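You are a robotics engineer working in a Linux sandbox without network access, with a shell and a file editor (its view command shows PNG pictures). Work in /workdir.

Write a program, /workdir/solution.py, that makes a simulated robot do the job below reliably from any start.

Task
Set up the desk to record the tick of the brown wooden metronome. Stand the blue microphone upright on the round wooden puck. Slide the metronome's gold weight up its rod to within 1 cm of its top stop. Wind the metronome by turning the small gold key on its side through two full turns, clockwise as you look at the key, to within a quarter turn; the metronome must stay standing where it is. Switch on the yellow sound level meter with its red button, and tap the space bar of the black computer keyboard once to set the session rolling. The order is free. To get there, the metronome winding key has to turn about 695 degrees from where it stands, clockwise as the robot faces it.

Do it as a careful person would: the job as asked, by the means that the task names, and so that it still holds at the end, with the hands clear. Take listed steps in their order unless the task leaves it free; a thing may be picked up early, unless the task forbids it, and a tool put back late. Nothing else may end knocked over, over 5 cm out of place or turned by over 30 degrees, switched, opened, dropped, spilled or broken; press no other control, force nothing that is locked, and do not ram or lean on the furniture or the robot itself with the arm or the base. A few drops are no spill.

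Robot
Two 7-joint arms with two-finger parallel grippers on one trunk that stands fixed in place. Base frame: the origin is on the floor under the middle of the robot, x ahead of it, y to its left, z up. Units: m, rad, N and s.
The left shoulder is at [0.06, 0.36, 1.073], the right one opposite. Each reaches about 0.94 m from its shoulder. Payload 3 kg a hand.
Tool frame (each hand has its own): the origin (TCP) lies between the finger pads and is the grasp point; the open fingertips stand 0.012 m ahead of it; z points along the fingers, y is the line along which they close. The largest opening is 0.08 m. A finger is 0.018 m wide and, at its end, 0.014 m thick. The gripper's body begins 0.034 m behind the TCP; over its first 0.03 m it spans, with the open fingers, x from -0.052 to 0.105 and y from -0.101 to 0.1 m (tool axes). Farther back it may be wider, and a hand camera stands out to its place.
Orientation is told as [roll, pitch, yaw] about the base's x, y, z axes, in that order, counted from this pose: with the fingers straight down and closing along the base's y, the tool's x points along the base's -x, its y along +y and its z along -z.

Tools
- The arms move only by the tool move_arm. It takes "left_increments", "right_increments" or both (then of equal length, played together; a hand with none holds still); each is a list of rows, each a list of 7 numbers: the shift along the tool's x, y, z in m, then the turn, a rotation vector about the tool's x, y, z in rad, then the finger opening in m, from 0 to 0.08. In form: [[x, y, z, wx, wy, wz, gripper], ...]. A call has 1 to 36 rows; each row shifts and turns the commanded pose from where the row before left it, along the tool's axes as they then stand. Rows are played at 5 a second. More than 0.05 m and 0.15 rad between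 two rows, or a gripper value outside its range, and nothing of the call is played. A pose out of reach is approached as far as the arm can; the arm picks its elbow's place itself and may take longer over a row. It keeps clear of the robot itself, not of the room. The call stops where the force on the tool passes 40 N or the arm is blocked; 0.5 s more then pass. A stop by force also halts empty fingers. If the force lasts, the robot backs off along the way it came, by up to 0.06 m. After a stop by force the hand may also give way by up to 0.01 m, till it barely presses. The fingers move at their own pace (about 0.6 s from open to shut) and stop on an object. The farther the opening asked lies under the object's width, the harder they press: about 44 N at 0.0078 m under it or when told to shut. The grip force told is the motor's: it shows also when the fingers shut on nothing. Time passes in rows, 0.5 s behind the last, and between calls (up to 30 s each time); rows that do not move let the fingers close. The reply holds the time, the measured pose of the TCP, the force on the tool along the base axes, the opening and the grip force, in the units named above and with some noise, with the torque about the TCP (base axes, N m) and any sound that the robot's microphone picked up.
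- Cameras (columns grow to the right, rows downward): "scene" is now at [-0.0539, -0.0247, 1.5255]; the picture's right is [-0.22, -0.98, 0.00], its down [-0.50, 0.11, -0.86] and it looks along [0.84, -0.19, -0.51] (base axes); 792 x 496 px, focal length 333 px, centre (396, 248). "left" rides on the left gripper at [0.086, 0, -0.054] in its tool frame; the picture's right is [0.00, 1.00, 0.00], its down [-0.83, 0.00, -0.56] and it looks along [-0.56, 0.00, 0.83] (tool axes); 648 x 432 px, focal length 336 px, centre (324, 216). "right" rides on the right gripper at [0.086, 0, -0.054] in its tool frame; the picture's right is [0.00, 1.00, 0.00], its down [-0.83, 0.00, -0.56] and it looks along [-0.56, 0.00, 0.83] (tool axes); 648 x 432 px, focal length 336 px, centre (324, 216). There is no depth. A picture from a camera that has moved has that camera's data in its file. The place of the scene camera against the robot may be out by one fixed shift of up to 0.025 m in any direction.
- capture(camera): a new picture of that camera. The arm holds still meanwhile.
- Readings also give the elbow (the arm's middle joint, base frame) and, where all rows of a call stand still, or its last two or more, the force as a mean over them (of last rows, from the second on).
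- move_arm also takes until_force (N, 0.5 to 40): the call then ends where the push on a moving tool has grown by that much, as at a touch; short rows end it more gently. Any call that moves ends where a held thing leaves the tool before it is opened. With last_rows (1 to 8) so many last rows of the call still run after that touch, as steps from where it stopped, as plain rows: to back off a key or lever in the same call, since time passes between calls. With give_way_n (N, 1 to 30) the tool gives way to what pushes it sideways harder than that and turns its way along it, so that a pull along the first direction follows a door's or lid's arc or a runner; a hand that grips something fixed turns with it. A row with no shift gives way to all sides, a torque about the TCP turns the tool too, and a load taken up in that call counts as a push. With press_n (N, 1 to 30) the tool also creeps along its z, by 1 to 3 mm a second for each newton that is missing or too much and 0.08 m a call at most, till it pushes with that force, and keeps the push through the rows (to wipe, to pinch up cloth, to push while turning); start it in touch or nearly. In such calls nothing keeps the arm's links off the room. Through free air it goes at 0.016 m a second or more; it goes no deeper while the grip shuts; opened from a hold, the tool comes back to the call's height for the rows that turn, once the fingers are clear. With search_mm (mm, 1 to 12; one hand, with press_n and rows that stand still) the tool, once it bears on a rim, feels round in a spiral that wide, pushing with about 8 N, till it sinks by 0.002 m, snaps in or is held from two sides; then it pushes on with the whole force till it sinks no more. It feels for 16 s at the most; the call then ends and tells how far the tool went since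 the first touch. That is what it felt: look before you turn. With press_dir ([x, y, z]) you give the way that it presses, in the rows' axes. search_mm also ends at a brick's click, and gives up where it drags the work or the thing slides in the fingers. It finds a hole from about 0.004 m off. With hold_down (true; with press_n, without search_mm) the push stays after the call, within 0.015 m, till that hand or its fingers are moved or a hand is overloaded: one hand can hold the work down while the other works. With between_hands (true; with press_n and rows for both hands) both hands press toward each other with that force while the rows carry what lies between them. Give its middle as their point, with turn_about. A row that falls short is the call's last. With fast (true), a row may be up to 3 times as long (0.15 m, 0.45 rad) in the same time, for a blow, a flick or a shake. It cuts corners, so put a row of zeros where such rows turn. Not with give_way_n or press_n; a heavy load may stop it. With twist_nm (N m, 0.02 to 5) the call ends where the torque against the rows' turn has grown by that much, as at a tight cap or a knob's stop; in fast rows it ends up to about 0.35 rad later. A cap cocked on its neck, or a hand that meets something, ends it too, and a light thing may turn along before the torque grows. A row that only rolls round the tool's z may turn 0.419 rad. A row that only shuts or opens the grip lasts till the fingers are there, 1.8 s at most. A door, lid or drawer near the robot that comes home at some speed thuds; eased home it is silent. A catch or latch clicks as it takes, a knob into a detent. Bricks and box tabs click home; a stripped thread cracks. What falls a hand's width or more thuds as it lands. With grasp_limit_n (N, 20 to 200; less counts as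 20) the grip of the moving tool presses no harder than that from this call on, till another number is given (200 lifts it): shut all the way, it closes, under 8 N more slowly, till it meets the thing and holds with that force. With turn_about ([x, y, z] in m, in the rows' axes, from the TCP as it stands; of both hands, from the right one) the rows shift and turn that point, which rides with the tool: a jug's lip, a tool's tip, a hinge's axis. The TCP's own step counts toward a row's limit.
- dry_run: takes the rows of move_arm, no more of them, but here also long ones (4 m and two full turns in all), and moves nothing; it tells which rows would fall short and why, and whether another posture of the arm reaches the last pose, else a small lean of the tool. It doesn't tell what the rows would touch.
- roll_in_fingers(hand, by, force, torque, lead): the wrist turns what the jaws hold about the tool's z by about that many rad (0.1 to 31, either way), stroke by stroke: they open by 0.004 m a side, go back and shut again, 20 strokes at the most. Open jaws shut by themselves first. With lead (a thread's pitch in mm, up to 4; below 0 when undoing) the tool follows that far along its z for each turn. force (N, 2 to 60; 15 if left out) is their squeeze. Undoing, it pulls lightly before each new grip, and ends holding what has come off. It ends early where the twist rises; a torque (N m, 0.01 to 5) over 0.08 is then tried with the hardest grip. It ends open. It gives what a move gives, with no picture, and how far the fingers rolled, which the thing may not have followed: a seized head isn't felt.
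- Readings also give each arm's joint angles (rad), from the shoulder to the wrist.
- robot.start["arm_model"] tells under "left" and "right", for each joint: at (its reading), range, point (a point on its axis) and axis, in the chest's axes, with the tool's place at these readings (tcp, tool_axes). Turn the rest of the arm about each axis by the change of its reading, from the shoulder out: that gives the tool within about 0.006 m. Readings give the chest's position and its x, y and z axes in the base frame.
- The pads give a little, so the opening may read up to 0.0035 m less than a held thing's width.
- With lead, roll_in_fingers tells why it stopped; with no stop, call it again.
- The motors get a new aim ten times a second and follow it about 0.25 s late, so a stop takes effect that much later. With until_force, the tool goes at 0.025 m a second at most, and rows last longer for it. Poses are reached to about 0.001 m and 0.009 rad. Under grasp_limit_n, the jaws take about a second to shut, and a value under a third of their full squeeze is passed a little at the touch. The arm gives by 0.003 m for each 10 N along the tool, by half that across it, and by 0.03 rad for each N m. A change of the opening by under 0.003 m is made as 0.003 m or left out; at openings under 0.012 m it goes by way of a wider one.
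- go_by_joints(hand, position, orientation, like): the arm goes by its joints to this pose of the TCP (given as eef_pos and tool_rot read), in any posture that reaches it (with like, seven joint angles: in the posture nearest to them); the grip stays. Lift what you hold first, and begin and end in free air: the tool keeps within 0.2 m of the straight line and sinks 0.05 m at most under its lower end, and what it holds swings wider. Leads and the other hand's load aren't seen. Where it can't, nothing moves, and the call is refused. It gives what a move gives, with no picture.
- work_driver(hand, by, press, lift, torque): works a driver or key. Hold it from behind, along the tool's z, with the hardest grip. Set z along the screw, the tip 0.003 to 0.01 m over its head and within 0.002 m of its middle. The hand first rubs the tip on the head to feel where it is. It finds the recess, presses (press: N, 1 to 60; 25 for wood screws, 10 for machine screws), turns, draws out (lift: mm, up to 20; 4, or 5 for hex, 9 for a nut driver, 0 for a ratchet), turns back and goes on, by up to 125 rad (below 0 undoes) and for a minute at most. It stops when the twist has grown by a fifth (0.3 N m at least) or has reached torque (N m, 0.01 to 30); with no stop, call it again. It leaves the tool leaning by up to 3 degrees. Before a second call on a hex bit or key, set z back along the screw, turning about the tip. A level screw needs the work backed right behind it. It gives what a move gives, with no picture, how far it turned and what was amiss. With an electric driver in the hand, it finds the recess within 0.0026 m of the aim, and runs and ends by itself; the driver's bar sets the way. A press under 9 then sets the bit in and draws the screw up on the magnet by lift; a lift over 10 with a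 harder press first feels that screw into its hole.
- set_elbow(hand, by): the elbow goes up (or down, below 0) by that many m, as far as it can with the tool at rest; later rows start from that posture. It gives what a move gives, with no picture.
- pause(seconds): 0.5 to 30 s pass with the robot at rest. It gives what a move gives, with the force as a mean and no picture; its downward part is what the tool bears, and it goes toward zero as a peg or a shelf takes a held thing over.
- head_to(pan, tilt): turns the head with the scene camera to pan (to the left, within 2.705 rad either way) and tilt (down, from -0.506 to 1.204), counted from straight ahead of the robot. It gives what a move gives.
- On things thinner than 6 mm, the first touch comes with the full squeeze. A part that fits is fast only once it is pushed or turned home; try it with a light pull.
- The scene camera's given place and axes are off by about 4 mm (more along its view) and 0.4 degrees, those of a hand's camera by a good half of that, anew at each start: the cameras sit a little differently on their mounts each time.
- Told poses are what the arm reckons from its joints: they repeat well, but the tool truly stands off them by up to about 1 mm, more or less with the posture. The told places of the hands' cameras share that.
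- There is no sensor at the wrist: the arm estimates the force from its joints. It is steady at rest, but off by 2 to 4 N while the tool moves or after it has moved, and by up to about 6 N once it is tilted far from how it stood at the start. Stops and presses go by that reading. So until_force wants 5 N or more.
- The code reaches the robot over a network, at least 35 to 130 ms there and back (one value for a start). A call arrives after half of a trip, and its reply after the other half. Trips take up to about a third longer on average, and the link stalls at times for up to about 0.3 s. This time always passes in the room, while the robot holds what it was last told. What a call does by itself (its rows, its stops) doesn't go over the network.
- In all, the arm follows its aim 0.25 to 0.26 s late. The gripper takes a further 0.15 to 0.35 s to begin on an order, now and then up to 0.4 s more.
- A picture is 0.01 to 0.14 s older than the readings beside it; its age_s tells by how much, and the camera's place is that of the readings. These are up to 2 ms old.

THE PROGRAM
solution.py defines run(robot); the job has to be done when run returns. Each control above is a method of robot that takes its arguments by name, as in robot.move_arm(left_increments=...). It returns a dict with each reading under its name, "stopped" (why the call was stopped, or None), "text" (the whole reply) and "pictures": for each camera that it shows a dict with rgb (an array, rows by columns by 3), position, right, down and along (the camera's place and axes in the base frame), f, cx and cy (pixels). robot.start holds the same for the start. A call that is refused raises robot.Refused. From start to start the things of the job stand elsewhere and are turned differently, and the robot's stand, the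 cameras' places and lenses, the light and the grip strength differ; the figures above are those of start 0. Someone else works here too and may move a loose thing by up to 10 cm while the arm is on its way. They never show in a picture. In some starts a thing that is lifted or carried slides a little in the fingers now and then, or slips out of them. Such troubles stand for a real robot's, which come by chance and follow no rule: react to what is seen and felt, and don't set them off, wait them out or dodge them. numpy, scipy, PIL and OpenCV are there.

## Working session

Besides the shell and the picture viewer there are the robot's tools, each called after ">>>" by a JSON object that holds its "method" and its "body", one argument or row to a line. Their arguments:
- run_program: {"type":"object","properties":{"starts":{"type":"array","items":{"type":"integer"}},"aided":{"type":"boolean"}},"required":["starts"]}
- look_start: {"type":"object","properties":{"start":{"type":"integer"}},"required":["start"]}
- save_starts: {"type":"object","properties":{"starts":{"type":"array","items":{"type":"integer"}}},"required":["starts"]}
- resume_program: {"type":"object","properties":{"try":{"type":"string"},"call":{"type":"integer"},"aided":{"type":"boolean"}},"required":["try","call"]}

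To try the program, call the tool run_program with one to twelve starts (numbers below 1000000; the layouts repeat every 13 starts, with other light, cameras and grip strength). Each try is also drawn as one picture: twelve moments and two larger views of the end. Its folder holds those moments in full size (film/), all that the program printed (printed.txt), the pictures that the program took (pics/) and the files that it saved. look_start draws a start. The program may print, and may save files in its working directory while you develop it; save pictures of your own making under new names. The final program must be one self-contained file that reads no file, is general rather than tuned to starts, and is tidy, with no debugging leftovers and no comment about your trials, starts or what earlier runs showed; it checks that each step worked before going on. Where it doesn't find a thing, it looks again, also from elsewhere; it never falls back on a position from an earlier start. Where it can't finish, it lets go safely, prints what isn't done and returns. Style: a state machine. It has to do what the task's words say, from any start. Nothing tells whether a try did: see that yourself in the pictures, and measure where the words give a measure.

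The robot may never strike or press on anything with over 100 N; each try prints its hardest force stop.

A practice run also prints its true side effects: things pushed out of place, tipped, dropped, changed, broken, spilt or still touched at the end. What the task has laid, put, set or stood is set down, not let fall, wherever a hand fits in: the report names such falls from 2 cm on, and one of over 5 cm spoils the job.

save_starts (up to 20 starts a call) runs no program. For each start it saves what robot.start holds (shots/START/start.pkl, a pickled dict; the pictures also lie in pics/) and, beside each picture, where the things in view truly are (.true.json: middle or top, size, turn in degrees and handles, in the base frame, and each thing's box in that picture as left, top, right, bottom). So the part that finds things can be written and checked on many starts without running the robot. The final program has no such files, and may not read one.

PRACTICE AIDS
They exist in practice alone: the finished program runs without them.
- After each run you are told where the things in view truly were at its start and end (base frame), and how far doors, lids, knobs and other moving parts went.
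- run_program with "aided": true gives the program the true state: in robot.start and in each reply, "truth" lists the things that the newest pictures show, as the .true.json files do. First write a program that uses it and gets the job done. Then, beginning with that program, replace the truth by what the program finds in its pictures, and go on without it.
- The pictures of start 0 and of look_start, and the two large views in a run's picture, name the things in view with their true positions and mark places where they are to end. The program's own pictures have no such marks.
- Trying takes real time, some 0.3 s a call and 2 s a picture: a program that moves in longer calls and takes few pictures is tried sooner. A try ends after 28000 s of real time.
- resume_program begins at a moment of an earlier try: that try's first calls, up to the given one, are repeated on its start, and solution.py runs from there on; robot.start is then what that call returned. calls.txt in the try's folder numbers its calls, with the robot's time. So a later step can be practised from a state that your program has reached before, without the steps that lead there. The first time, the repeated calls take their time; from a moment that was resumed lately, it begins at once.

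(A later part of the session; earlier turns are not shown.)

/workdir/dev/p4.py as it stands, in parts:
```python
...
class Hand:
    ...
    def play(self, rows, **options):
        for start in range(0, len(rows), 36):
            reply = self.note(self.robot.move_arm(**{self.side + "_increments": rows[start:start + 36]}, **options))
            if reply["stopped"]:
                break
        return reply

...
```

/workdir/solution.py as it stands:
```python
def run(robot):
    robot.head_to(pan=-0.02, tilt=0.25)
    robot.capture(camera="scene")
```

>>> {"method": "resume_program", "body": {
  "try": "040_start3008",
  "call": 122
}}

```text
start 3008: the program ran to its end; ended at 252 s after 2 calls; force stops 0; side effects: none; picture: runs/045_start3008/film.png
truly, at the start (base frame, m): ribbon microphone middle [0.771, 0.17, 0.835], turned -4.0 degrees; record rest puck middle [0.783, 0.032, 0.77], turned 92.0 degrees; metronome weight middle [0.65, -0.23, 0.902], slid to 0.04 (shut 0.0, open 0.075); metronome winding key middle [0.579, -0.28, 0.79], turned to 25.0 degrees (shut 0.0, open 360.0); level meter power button middle [0.782, -0.09, 0.791], slid to -0.0 (shut 0.0, open 0.003); space bar middle [0.588, 0.18, 0.784], slid to -0.0 (shut 0.0, open 0.004); metronome rod middle [0.65, -0.23, 0.877], turned to 0.0 degrees (shut 0.0, open 22.0); metronome middle [0.65, -0.269, 0.86], turned 180.0 degrees; right alt key middle [0.587, 0.11, 0.784], slid to -0.0 (shut 0.0, open 0.004); function key middle [0.586, 0.087, 0.784], slid to -0.0 (shut 0.0, open 0.004); menu key middle [0.586, 0.064, 0.784], slid to -0.0 (shut 0.0, open 0.004); period key middle [0.605, 0.108, 0.784], slid to -0.0 (shut 0.0, open 0.004); slash key middle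 [0.605, 0.089, 0.784], slid to -0.0 (shut 0.0, open 0.004); comma key middle [0.606, 0.126, 0.784], slid to -0.0 (shut 0.0, open 0.004); right control key middle [0.586, 0.04, 0.784], slid to -0.0 (shut 0.0, open 0.004); right shift key middle [0.605, 0.054, 0.784], slid to -0.0 (shut 0.0, open 0.004)
truly, at the end (base frame, m): ribbon microphone middle [0.783, 0.033, 0.855], turned -14.0 degrees; record rest puck middle [0.783, 0.032, 0.77], turned 92.0 degrees; metronome weight middle [0.647, -0.223, 0.934], slid to 0.0722 (shut 0.0, open 0.075); metronome winding key middle [0.58, -0.277, 0.79], turned to 731.1 degrees (shut 0.0, open 360.0); level meter power button middle [0.782, -0.09, 0.791], slid to -0.0 (shut 0.0, open 0.003); space bar middle [0.588, 0.18, 0.784], slid to -0.0 (shut 0.0, open 0.004); metronome rod middle [0.647, -0.223, 0.877], turned to 0.0 degrees (shut 0.0, open 22.0); metronome middle [0.65, -0.262, 0.86], turned -177.0 degrees; control key middle [0.589, 0.297, 0.784], slid to -0.0 (shut 0.0, open 0.004); system key middle [0.589, 0.274, 0.784], slid to -0.0 (shut 0.0, open 0.004); shift key middle [0.608, 0.288, 0.784], slid to -0.0 (shut 0.0, open 0.004); alt key middle [0.589, 0.251, 0.784], slid to -0.0 (shut 0.0, open 0.004); caps key middle [0.627, 0.292, 0.784], slid to -0.0 (shut 0.0, open 0.004); z key middle [0.607, 0.257, 0.784], slid to -0.0 (shut 0.0, open 0.004); a key middle [0.626, 0.266, 0.784], slid to -0.0 (shut 0.0, open 0.004); tab key middle [0.645, 0.294, 0.784], slid to -0.0 (shut 0.0, open 0.004)
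truly, parts that move: metronome weight slides from 0 (shut) to 75 (open) mm: 40 at the start, 40 to 72.5 on the way, 72.2 at the end; metronome winding key turns from 0 (shut) to 360 (open) degrees: 25 at the start, 25 to 731.1 on the way, 731.1 at the end; level meter power button slides from 0 (shut) to 3 (open) mm: -0 at the start, -0 to -0 on the way, -0 at the end; space bar slides from 0 (shut) to 4 (open) mm: -0 at the start, -0 to -0 on the way, -0 at the end; metronome rod turns from 0 (shut) to 22 (open) degrees: 0 at the start, -1.4 to 0.1 on the way, 0 at the end; right alt key slides from 0 (shut) to 4 (open) mm: -0 at the start, -0 to -0 on the way, -0 at the end; function key slides from 0 (shut) to 4 (open) mm: -0 at the start, -0 to -0 on the way, -0 at the end; menu key slides from 0 (shut) to 4 (open) mm: -0 at the start, -0 to -0 on the way, -0 at the end
```

>>> {"method": "resume_program", "body": {
  "try": "039_start3005",
  "call": 124
}}

```text
start 3005: the program ran to its end; ended at 251 s after 2 calls; force stops 0; side effects: none; picture: runs/046_start3005/film.png
truly, at the start (base frame, m): ribbon microphone middle [0.74, 0.408, 0.835], turned 83.0 degrees; record rest puck middle [0.87, 0.08, 0.77], turned -90.0 degrees; metronome weight middle [0.75, -0.23, 0.902], slid to 0.04 (shut 0.0, open 0.075); metronome winding key middle [0.679, -0.28, 0.79], turned to 25.0 degrees (shut 0.0, open 360.0); level meter power button middle [0.882, -0.09, 0.791], slid to -0.0 (shut 0.0, open 0.003); space bar middle [0.688, 0.18, 0.784], slid to -0.0 (shut 0.0, open 0.004); metronome rod middle [0.75, -0.23, 0.877], turned to 0.0 degrees (shut 0.0, open 22.0); right alt key middle [0.687, 0.11, 0.784], slid to -0.0 (shut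 0.0, open 0.004); function key middle [0.686, 0.087, 0.784], slid to -0.0 (shut 0.0, open 0.004); m key middle [0.706, 0.145, 0.784], slid to -0.0 (shut 0.0, open 0.004); n key middle [0.706, 0.164, 0.784], slid to -0.0 (shut 0.0, open 0.004); comma key middle [0.706, 0.126, 0.784], slid to -0.0 (shut 0.0, open 0.004); b key middle [0.706, 0.182, 0.784], slid to -0.0 (shut 0.0, open 0.004); period key middle [0.705, 0.108, 0.784], slid to -0.0 (shut 0.0, open 0.004); v key middle [0.707, 0.201, 0.784], slid to -0.0 (shut 0.0, open 0.004); slash key middle [0.705, 0.089, 0.784], slid to -0.0 (shut 0.0, open 0.004)
truly, at the end (base frame, m): ribbon microphone middle [0.87, 0.08, 0.855], turned 60.0 degrees; record rest puck middle [0.87, 0.08, 0.77], turned -90.0 degrees; metronome weight middle [0.748, -0.226, 0.933], slid to 0.071 (shut 0.0, open 0.075); metronome winding key middle [0.68, -0.28, 0.79], turned to 728.4 degrees (shut 0.0, open 360.0); level meter power button middle [0.883, -0.09, 0.791], slid to -0.0 (shut 0.0, open 0.003); space bar middle [0.688, 0.18, 0.784], slid to -0.0 (shut 0.0, open 0.004); metronome rod middle [0.748, -0.227, 0.877], turned to 0.1 degrees (shut 0.0, open 22.0); control key middle [0.689, 0.297, 0.784], slid to -0.0 (shut 0.0, open 0.004); system key middle [0.689, 0.274, 0.784], slid to -0.0 (shut 0.0, open 0.004); alt key middle [0.689, 0.25, 0.784], slid to -0.0 (shut 0.0, open 0.004); shift key middle [0.708, 0.288, 0.784], slid to -0.0 (shut 0.0, open 0.004); z key middle [0.707, 0.257, 0.784], slid to -0.0 (shut 0.0, open 0.004); x key middle [0.707, 0.238, 0.784], slid to -0.0 (shut 0.0, open 0.004); caps key middle [0.727, 0.292, 0.784], slid to -0.0 (shut 0.0, open 0.004); metronome middle [0.75, -0.266, 0.86],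 turned -177.0 degrees; a key middle [0.726, 0.266, 0.784], slid to -0.0 (shut 0.0, open 0.004)
truly, parts that move: metronome weight slides from 0 (shut) to 75 (open) mm: 40 at the start, 40 to 71.4 on the way, 71 at the end; metronome winding key turns from 0 (shut) to 360 (open) degrees: 25 at the start, 25 to 728.4 on the way, 728.4 at the end; level meter power button slides from 0 (shut) to 3 (open) mm: -0 at the start, -0 to -0 on the way, -0 at the end; space bar slides from 0 (shut) to 4 (open) mm: -0 at the start, -0 to -0 on the way, -0 at the end; metronome rod turns from 0 (shut) to 22 (open) degrees: 0 at the start, -0.2 to 0.3 on the way, 0.1 at the end; right alt key slides from 0 (shut) to 4 (open) mm: -0 at the start, -0 to -0 on the way, -0 at the end; function key slides from 0 (shut) to 4 (open) mm: -0 at the start, -0 to -0 on the way, -0 at the end; m key slides from 0 (shut) to 4 (open) mm: -0 at the start, -0 to -0 on the way, -0 at the end
```

>>> {"method": "resume_program", "body": {
  "try": "039_start3002",
  "call": 126
}}

```text
start 3002: the program ran to its end; ended at 247 s after 2 calls; force stops 0; side effects: none; picture: runs/047_start3002/film.png
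truly, at the start (base frame, m): ribbon microphone middle [0.844, 0.287, 0.835], turned 146.0 degrees; record rest puck middle [0.82, 0.03, 0.77], turned -90.0 degrees; metronome weight middle [0.7, -0.28, 0.902], slid to 0.04 (shut 0.0, open 0.075); metronome winding key middle [0.629, -0.33, 0.79], turned to 25.0 degrees (shut 0.0, open 360.0); level meter power button middle [0.832, -0.14, 0.791], slid to -0.0 (shut 0.0, open 0.003); space bar middle [0.638, 0.13, 0.784], slid to -0.0 (shut 0.0, open 0.004); v key middle [0.657, 0.151, 0.784], slid to -0.0 (shut 0.0, open 0.004); b key middle [0.656, 0.132, 0.784], slid to -0.0 (shut 0.0, open 0.004); c key middle [0.657, 0.17, 0.784], slid to -0.0 (shut 0.0, open 0.004); n key middle [0.656, 0.114, 0.784], slid to -0.0 (shut 0.0, open 0.004); alt key middle [0.639, 0.2, 0.784], slid to -0.0 (shut 0.0, open 0.004); x key middle [0.657, 0.189, 0.784], slid to -0.0 (shut 0.0, open 0.004); g key middle [0.675, 0.141, 0.784], slid to -0.0 (shut 0.0, open 0.004); f key middle [0.675, 0.16, 0.784], slid to -0.0 (shut 0.0, open 0.004); m key middle [0.656, 0.095, 0.784], slid to -0.0 (shut 0.0, open 0.004); h key middle [0.675, 0.123, 0.784], slid to -0.0 (shut 0.0, open 0.004)
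truly, at the end (base frame, m): ribbon microphone middle [0.82, 0.031, 0.855], turned 128.0 degrees; record rest puck middle [0.82, 0.03, 0.77], turned -90.0 degrees; metronome weight middle [0.7, -0.274, 0.933], slid to 0.0713 (shut 0.0, open 0.075); metronome winding key middle [0.631, -0.328, 0.79], turned to 730.3 degrees (shut 0.0, open 360.0); level meter power button middle [0.832, -0.14, 0.791], slid to -0.0 (shut 0.0, open 0.003); space bar middle [0.638, 0.13, 0.784], slid to -0.0 (shut 0.0, open 0.004); metronome rod middle [0.7, -0.275, 0.877], turned to -0.3 degrees (shut 0.0, open 22.0); control key middle [0.639, 0.247, 0.784], slid to -0.0 (shut 0.0, open 0.004); metronome middle [0.701, -0.314, 0.86], turned -177.0 degrees; system key middle [0.639, 0.224, 0.784], slid to -0.0 (shut 0.0, open 0.004); shift key middle [0.658, 0.238, 0.784], slid to -0.0 (shut 0.0, open 0.004); caps key middle [0.677, 0.242, 0.784], slid to -0.0 (shut 0.0, open 0.004); alt key middle [0.639, 0.2, 0.784], slid to -0.0 (shut 0.0, open 0.004); z key middle [0.657, 0.207, 0.784], slid to -0.0 (shut 0.0, open 0.004); a key middle [0.676, 0.216, 0.784], slid to -0.0 (shut 0.0, open 0.004); tab key middle [0.695, 0.244, 0.784], slid to -0.0 (shut 0.0, open 0.004)
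truly, parts that move: metronome weight slides from 0 (shut) to 75 (open) mm: 40 at the start, 39.9 to 71.6 on the way, 71.3 at the end; metronome winding key turns from 0 (shut) to 360 (open) degrees: 25 at the start, 25 to 730.3 on the way, 730.3 at the end; level meter power button slides from 0 (shut) to 3 (open) mm: -0 at the start, -0 to -0 on the way, -0 at the end; space bar slides from 0 (shut) to 4 (open) mm: -0 at the start, -0 to -0 on the way, -0 at the end; v key slides from 0 (shut) to 4 (open) mm: -0 at the start, -0 to -0 on the way, -0 at the end; b key slides from 0 (shut) to 4 (open) mm: -0 at the start, -0 to -0 on the way, -0 at the end; c key slides from 0 (shut) to 4 (open) mm: -0 at the start, -0 to -0 on the way, -0 at the end; n key slides from 0 (shut) to 4 (open) mm: -0 at the start, -0 to -0 on the way, -0 at the end
```

>>> {"method": "resume_program", "body": {
  "try": "038_start1306",
  "call": 122
}}

```text
start 1306: the program ran to its end; ended at 239 s after 2 calls; force stops 0; side effects: none; picture: runs/048_start1306/film.png
truly, at the start (base frame, m): ribbon microphone middle [0.781, 0.218, 0.835], turned -123.0 degrees; record rest puck middle [0.77, 0.08, 0.77], turned -90.0 degrees; metronome weight middle [0.65, -0.23, 0.902], slid to 0.04 (shut 0.0, open 0.075); metronome winding key middle [0.579, -0.28, 0.79], turned to 25.0 degrees (shut 0.0, open 360.0); level meter power button middle [0.782, -0.09, 0.791], slid to -0.0 (shut 0.0, open 0.003); space bar middle [0.588, 0.18, 0.784], slid to -0.0 (shut 0.0, open 0.004); v key middle [0.607, 0.201, 0.784], slid to -0.0 (shut 0.0, open 0.004); b key middle [0.606, 0.182, 0.784], slid to -0.0 (shut 0.0, open 0.004); g key middle [0.625, 0.192, 0.784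], slid to -0.0 (shut 0.0, open 0.004); f key middle [0.626, 0.21, 0.784], slid to -0.0 (shut 0.0, open 0.004); h key middle [0.625, 0.173, 0.784], slid to -0.0 (shut 0.0, open 0.004); c key middle [0.607, 0.22, 0.784], slid to -0.0 (shut 0.0, open 0.004); n key middle [0.606, 0.164, 0.784], slid to -0.0 (shut 0.0, open 0.004); t key middle [0.644, 0.196, 0.784], slid to -0.0 (shut 0.0, open 0.004); y key middle [0.644, 0.177, 0.784], slid to -0.0 (shut 0.0, open 0.004); d key middle [0.626, 0.229, 0.784], slid to -0.0 (shut 0.0, open 0.004)
truly, at the end (base frame, m): ribbon microphone middle [0.771, 0.081, 0.855], turned -132.0 degrees; record rest puck middle [0.77, 0.08, 0.77], turned -90.0 degrees; metronome weight middle [0.647, -0.228, 0.933], slid to 0.0716 (shut 0.0, open 0.075); metronome winding key middle [0.579, -0.283, 0.79], turned to 727.6 degrees (shut 0.0, open 360.0); level meter power button middle [0.782, -0.09, 0.791], slid to -0.0 (shut 0.0, open 0.003); space bar middle [0.588, 0.18, 0.784], slid to -0.0 (shut 0.0, open 0.004); metronome rod middle [0.647, -0.229, 0.877], turned to 0.1 degrees (shut 0.0, open 22.0); metronome middle [0.649, -0.268, 0.86], turned -177.0 degrees; control key middle [0.589, 0.297, 0.784], slid to -0.0 (shut 0.0, open 0.004); system key middle [0.589, 0.274, 0.784], slid to -0.0 (shut 0.0, open 0.004); shift key middle [0.608, 0.288, 0.784], slid to -0.0 (shut 0.0, open 0.004); alt key middle [0.589, 0.25, 0.784], slid to -0.0 (shut 0.0, open 0.004); caps key middle [0.627, 0.292, 0.784], slid to -0.0 (shut 0.0, open 0.004); z key middle [0.607, 0.257, 0.784], slid to -0.0 (shut 0.0, open 0.004); a key middle [0.626, 0.266, 0.784], slid to -0.0 (shut 0.0, open 0.004); tab key middle [0.645, 0.294, 0.784], slid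 to -0.0 (shut 0.0, open 0.004)
truly, parts that move: metronome weight slides from 0 (shut) to 75 (open) mm: 40 at the start, 39.9 to 71.9 on the way, 71.6 at the end; metronome winding key turns from 0 (shut) to 360 (open) degrees: 25 at the start, 24.1 to 727.6 on the way, 727.6 at the end; level meter power button slides from 0 (shut) to 3 (open) mm: -0 at the start, -0 to -0 on the way, -0 at the end; space bar slides from 0 (shut) to 4 (open) mm: -0 at the start, -0 to -0 on the way, -0 at the end; v key slides from 0 (shut) to 4 (open) mm: -0 at the start, -0 to -0 on the way, -0 at the end; b key slides from 0 (shut) to 4 (open) mm: -0 at the start, -0 to -0 on the way, -0 at the end; g key slides from 0 (shut) to 4 (open) mm: -0 at the start, -0 to -0 on the way, -0 at the end; f key slides from 0 (shut) to 4 (open) mm: -0 at the start, -0 to -0 on the way, -0 at the end
```

>>> {"method": "resume_program", "body": {
  "try": "038_start2114",
  "call": 141
}}

```text
start 2114: the program ran to its end; ended at 275 s after 2 calls; force stops 0; side effects: none; picture: runs/049_start2114/film.png
truly, at the start (base frame, m): ribbon microphone middle [0.628, 0.367, 0.835], turned -175.0 degrees; record rest puck middle [0.77, 0.08, 0.77], turned -90.0 degrees; metronome weight middle [0.65, -0.23, 0.902], slid to 0.04 (shut 0.0, open 0.075); metronome winding key middle [0.579, -0.28, 0.79], turned to 25.0 degrees (shut 0.0, open 360.0); level meter power button middle [0.782, -0.09, 0.791], slid to -0.0 (shut 0.0, open 0.003); space bar middle [0.588, 0.18, 0.784], slid to -0.0 (shut 0.0, open 0.004); metronome rod middle [0.65, -0.23, 0.877], turned to 0.0 degrees (shut 0.0, open 22.0); metronome middle [0.65, -0.269, 0.86], turned 180.0 degrees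; r key middle [0.644, 0.215, 0.784], slid to -0.0 (shut 0.0, open 0.004); four key middle [0.663, 0.224, 0.784], slid to -0.0 (shut 0.0, open 0.004); e key middle [0.645, 0.233, 0.784], slid to -0.0 (shut 0.0, open 0.004); five key middle [0.663, 0.205, 0.784], slid to -0.0 (shut 0.0, open 0.004); three key middle [0.663, 0.242, 0.784], slid to -0.0 (shut 0.0, open 0.004); t key middle [0.644, 0.196, 0.784], slid to -0.0 (shut 0.0, open 0.004); d key middle [0.626, 0.229, 0.784], slid to -0.0 (shut 0.0, open 0.004); f key middle [0.626, 0.21, 0.784], slid to -0.0 (shut 0.0, open 0.004)
truly, at the end (base frame, m): ribbon microphone middle [0.771, 0.081, 0.856], turned 164.0 degrees; record rest puck middle [0.77, 0.08, 0.77], turned -90.0 degrees; metronome weight middle [0.648, -0.226, 0.932], slid to 0.0701 (shut 0.0, open 0.075); metronome winding key middle [0.579, -0.278, 0.79], turned to 729.3 degrees (shut 0.0, open 360.0); level meter power button middle [0.782, -0.09, 0.791], slid to -0.0 (shut 0.0, open 0.003); space bar middle [0.588, 0.18, 0.784], slid to -0.0 (shut 0.0, open 0.004); metronome rod middle [0.648, -0.227, 0.877], turned to 0.0 degrees (shut 0.0, open 22.0); metronome middle [0.649, -0.266, 0.86], turned -179.0 degrees; control key middle [0.589, 0.297, 0.784], slid to -0.0 (shut 0.0, open 0.004); system key middle [0.589, 0.274, 0.784], slid to -0.0 (shut 0.0, open 0.004); shift key middle [0.608, 0.288, 0.784], slid to -0.0 (shut 0.0, open 0.004); alt key middle [0.589, 0.25, 0.784], slid to -0.0 (shut 0.0, open 0.004); caps key middle [0.627, 0.292, 0.784], slid to -0.0 (shut 0.0, open 0.004); z key middle [0.607, 0.257, 0.784], slid to -0.0 (shut 0.0, open 0.004); a key middle [0.626, 0.266, 0.784], slid to -0.0 (shut 0.0, open 0.004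); tab key middle [0.645, 0.294, 0.784], slid to -0.0 (shut 0.0, open 0.004)
truly, parts that move: metronome weight slides from 0 (shut) to 75 (open) mm: 40 at the start, 40 to 70.4 on the way, 70.1 at the end; metronome winding key turns from 0 (shut) to 360 (open) degrees: 25 at the start, 25 to 729.3 on the way, 729.3 at the end; level meter power button slides from 0 (shut) to 3 (open) mm: -0 at the start, -0 to -0 on the way, -0 at the end; space bar slides from 0 (shut) to 4 (open) mm: -0 at the start, -0 to -0 on the way, -0 at the end; metronome rod turns from 0 (shut) to 22 (open) degrees: 0 at the start, 0 to 0.2 on the way, 0 at the end; r key slides from 0 (shut) to 4 (open) mm: -0 at the start, -0 to -0 on the way, -0 at the end; four key slides from 0 (shut) to 4 (open) mm: -0 at the start, -0 to -0 on the way, -0 at the end; e key slides from 0 (shut) to 4 (open) mm: -0 at the start, -0 to -0 on the way, -0 at the end
```

```bash
cd /workdir && cp final_v5.py.txt solution.py && md5sum solution.py && cmp solution.py runs/040_start3012/solution.py && echo same-as-tested && ls -d runs/04* && python3 - <<'E'
from PIL import Image, ImageDraw
import glob
ds=[d for d in sorted(glob.glob('/workdir/runs/04[1-9]_*'))]
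im=Image.new('RGB',(3*440,3*260))
for i,d in enumerate(ds[:9]):
    p=sorted(glob.glob(d+'/pics/*_scene.png'))[-1]
    t=Image.open(p).convert('RGB').crop((220,40,572,248)).resize((440,260),Image.LANCZOS)
    ImageDraw.Draw(t).text((2,2),d.split('/')[-1],fill=(255,255,0))
    im.paste(t,(440*(i%3),260*(i//3)))
im.save('/workdir/v/play.png')
E
```

```text
8482a9a7f6f15a3603e6f6704f533db8  solution.py
same-as-tested
runs/040_start3007
runs/040_start3008
runs/040_start3009
runs/040_start3010
runs/040_start3011
runs/040_start3012
runs/041_start3012
runs/042_start3011
runs/043_start3010
runs/044_start3009
runs/045_start3008
runs/046_start3005
runs/047_start3002
runs/048_start1306
runs/049_start2114
```

View /workdir/v/play.png

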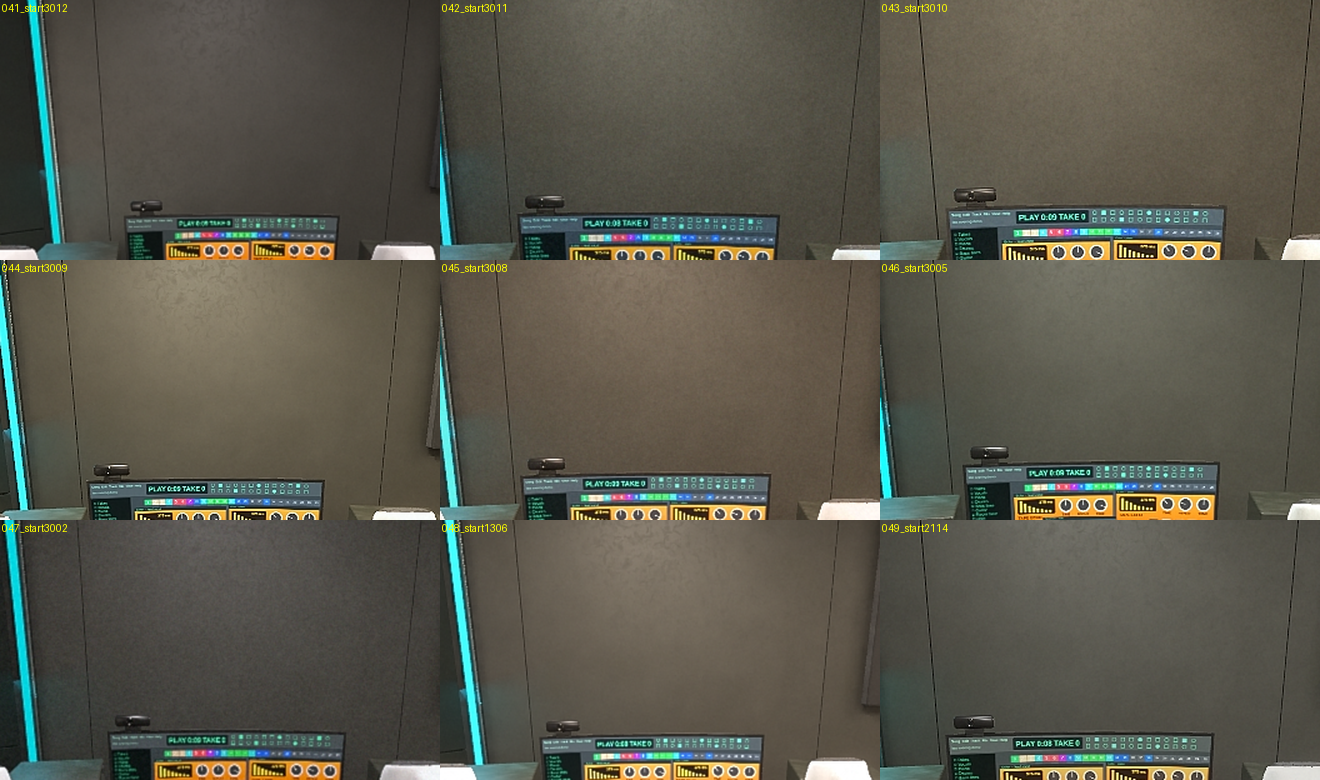

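```bash
cd /workdir && python3 - <<'E'
from PIL import Image, ImageDraw
import glob
ds=['038_start2114','040_start3009','040_start3012']
im=Image.new('RGB',(6*260,6*174))
for r,d in enumerate(ds):
    ps=sorted(glob.glob('/workdir/runs/'+d+'/pics/*_left.png'))[1:]
    print(d,len(ps))
    for i,p in enumerate(ps[3:15]):
        t=Image.open(p).convert('RGB').resize((260,174),Image.LANCZOS)
        ImageDraw.Draw(t).text((2,2),d[9:]+' '+p[-12:-9],fill=(255,255,0))
        im.paste(t,(260*(i%6),174*(2*r+i//6)))
im.save('/workdir/v/slips.png')
E
for d in runs/038_* runs/039_* runs/040_*; do echo "$d: $(cat $d/printed.txt | cut -c1-70 | tr '\n' '|')"; done
```

```text
038_start2114 23
040_start3009 22
040_start3012 22
runs/038_start1306: The desk is set up.|
runs/038_start2114: Setback in standing the microphone on the puck: the left hand was stop|The desk is set up.|
runs/039_start3000: The desk is set up.|
runs/039_start3001: The desk is set up.|
runs/039_start3002: The desk is set up.|
runs/039_start3003: The desk is set up.|
runs/039_start3004: The desk is set up.|
runs/039_start3005: The desk is set up.|
runs/039_start3006: The desk is set up.|
runs/040_start3007: The desk is set up.|
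runs/040_start3008: The desk is set up.|
runs/040_start3009: Setback in standing the microphone on the puck: the left hand was stop|The desk is set up.|
runs/040_start3010: The desk is set up.|
runs/040_start3011: The desk is set up.|
runs/040_start3012: Setback in standing the microphone on the puck: the left hand was stop|The desk is set up.|
```

View /workdir/v/slips.png

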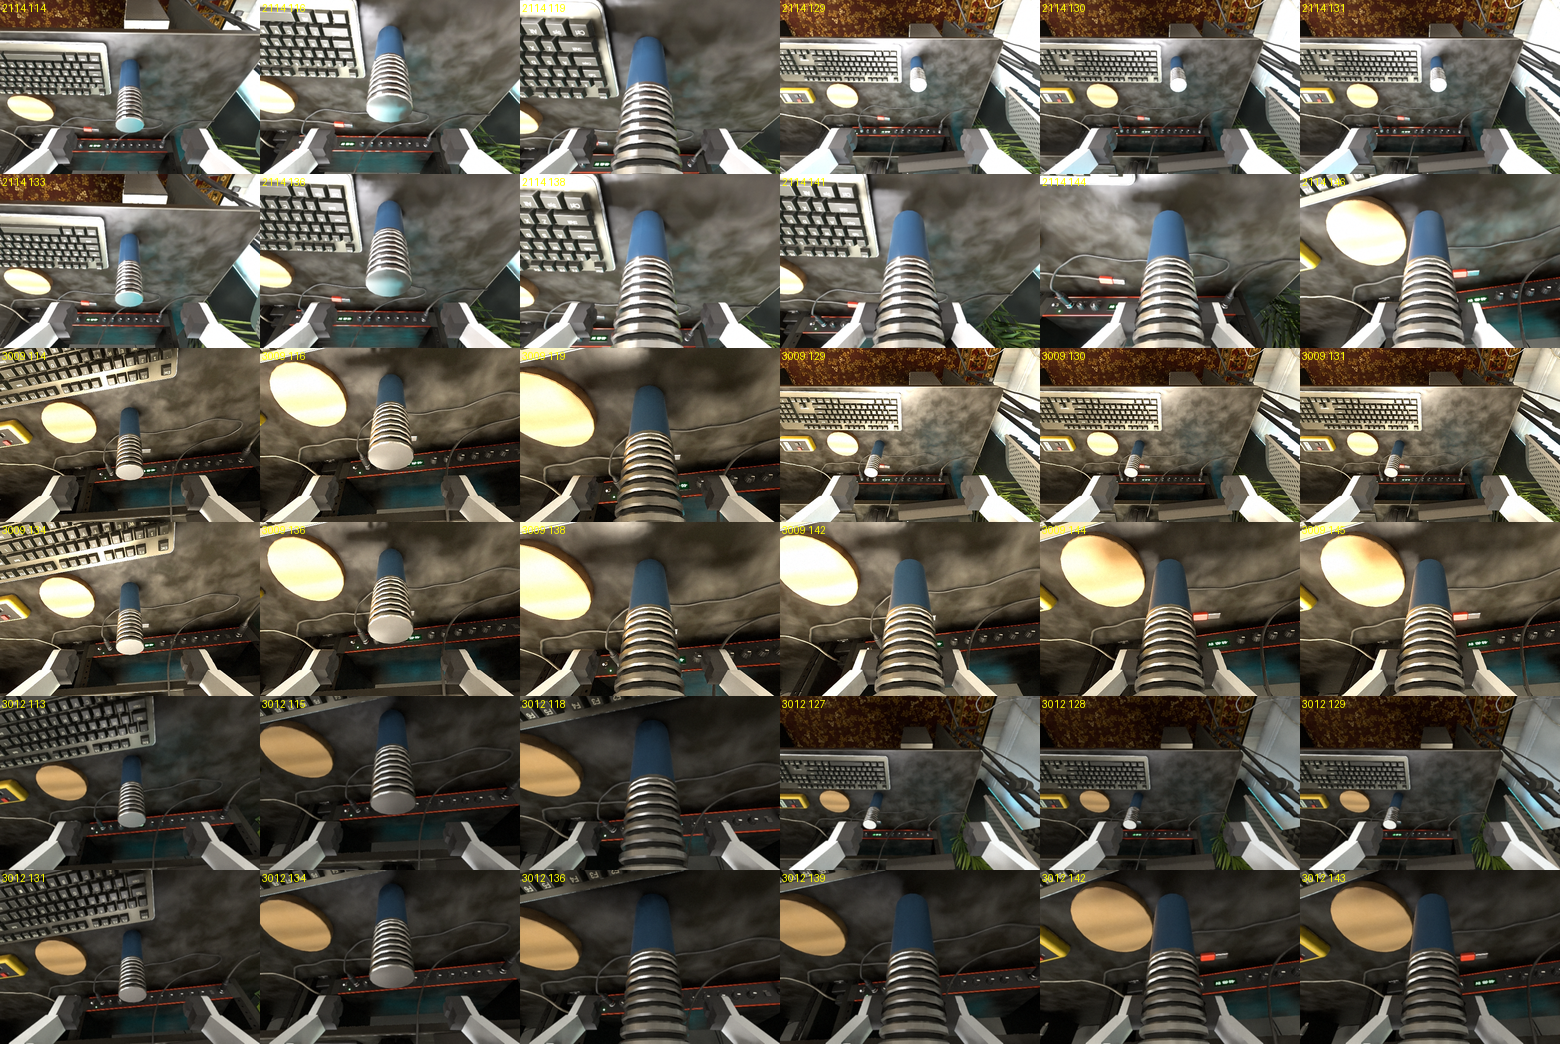

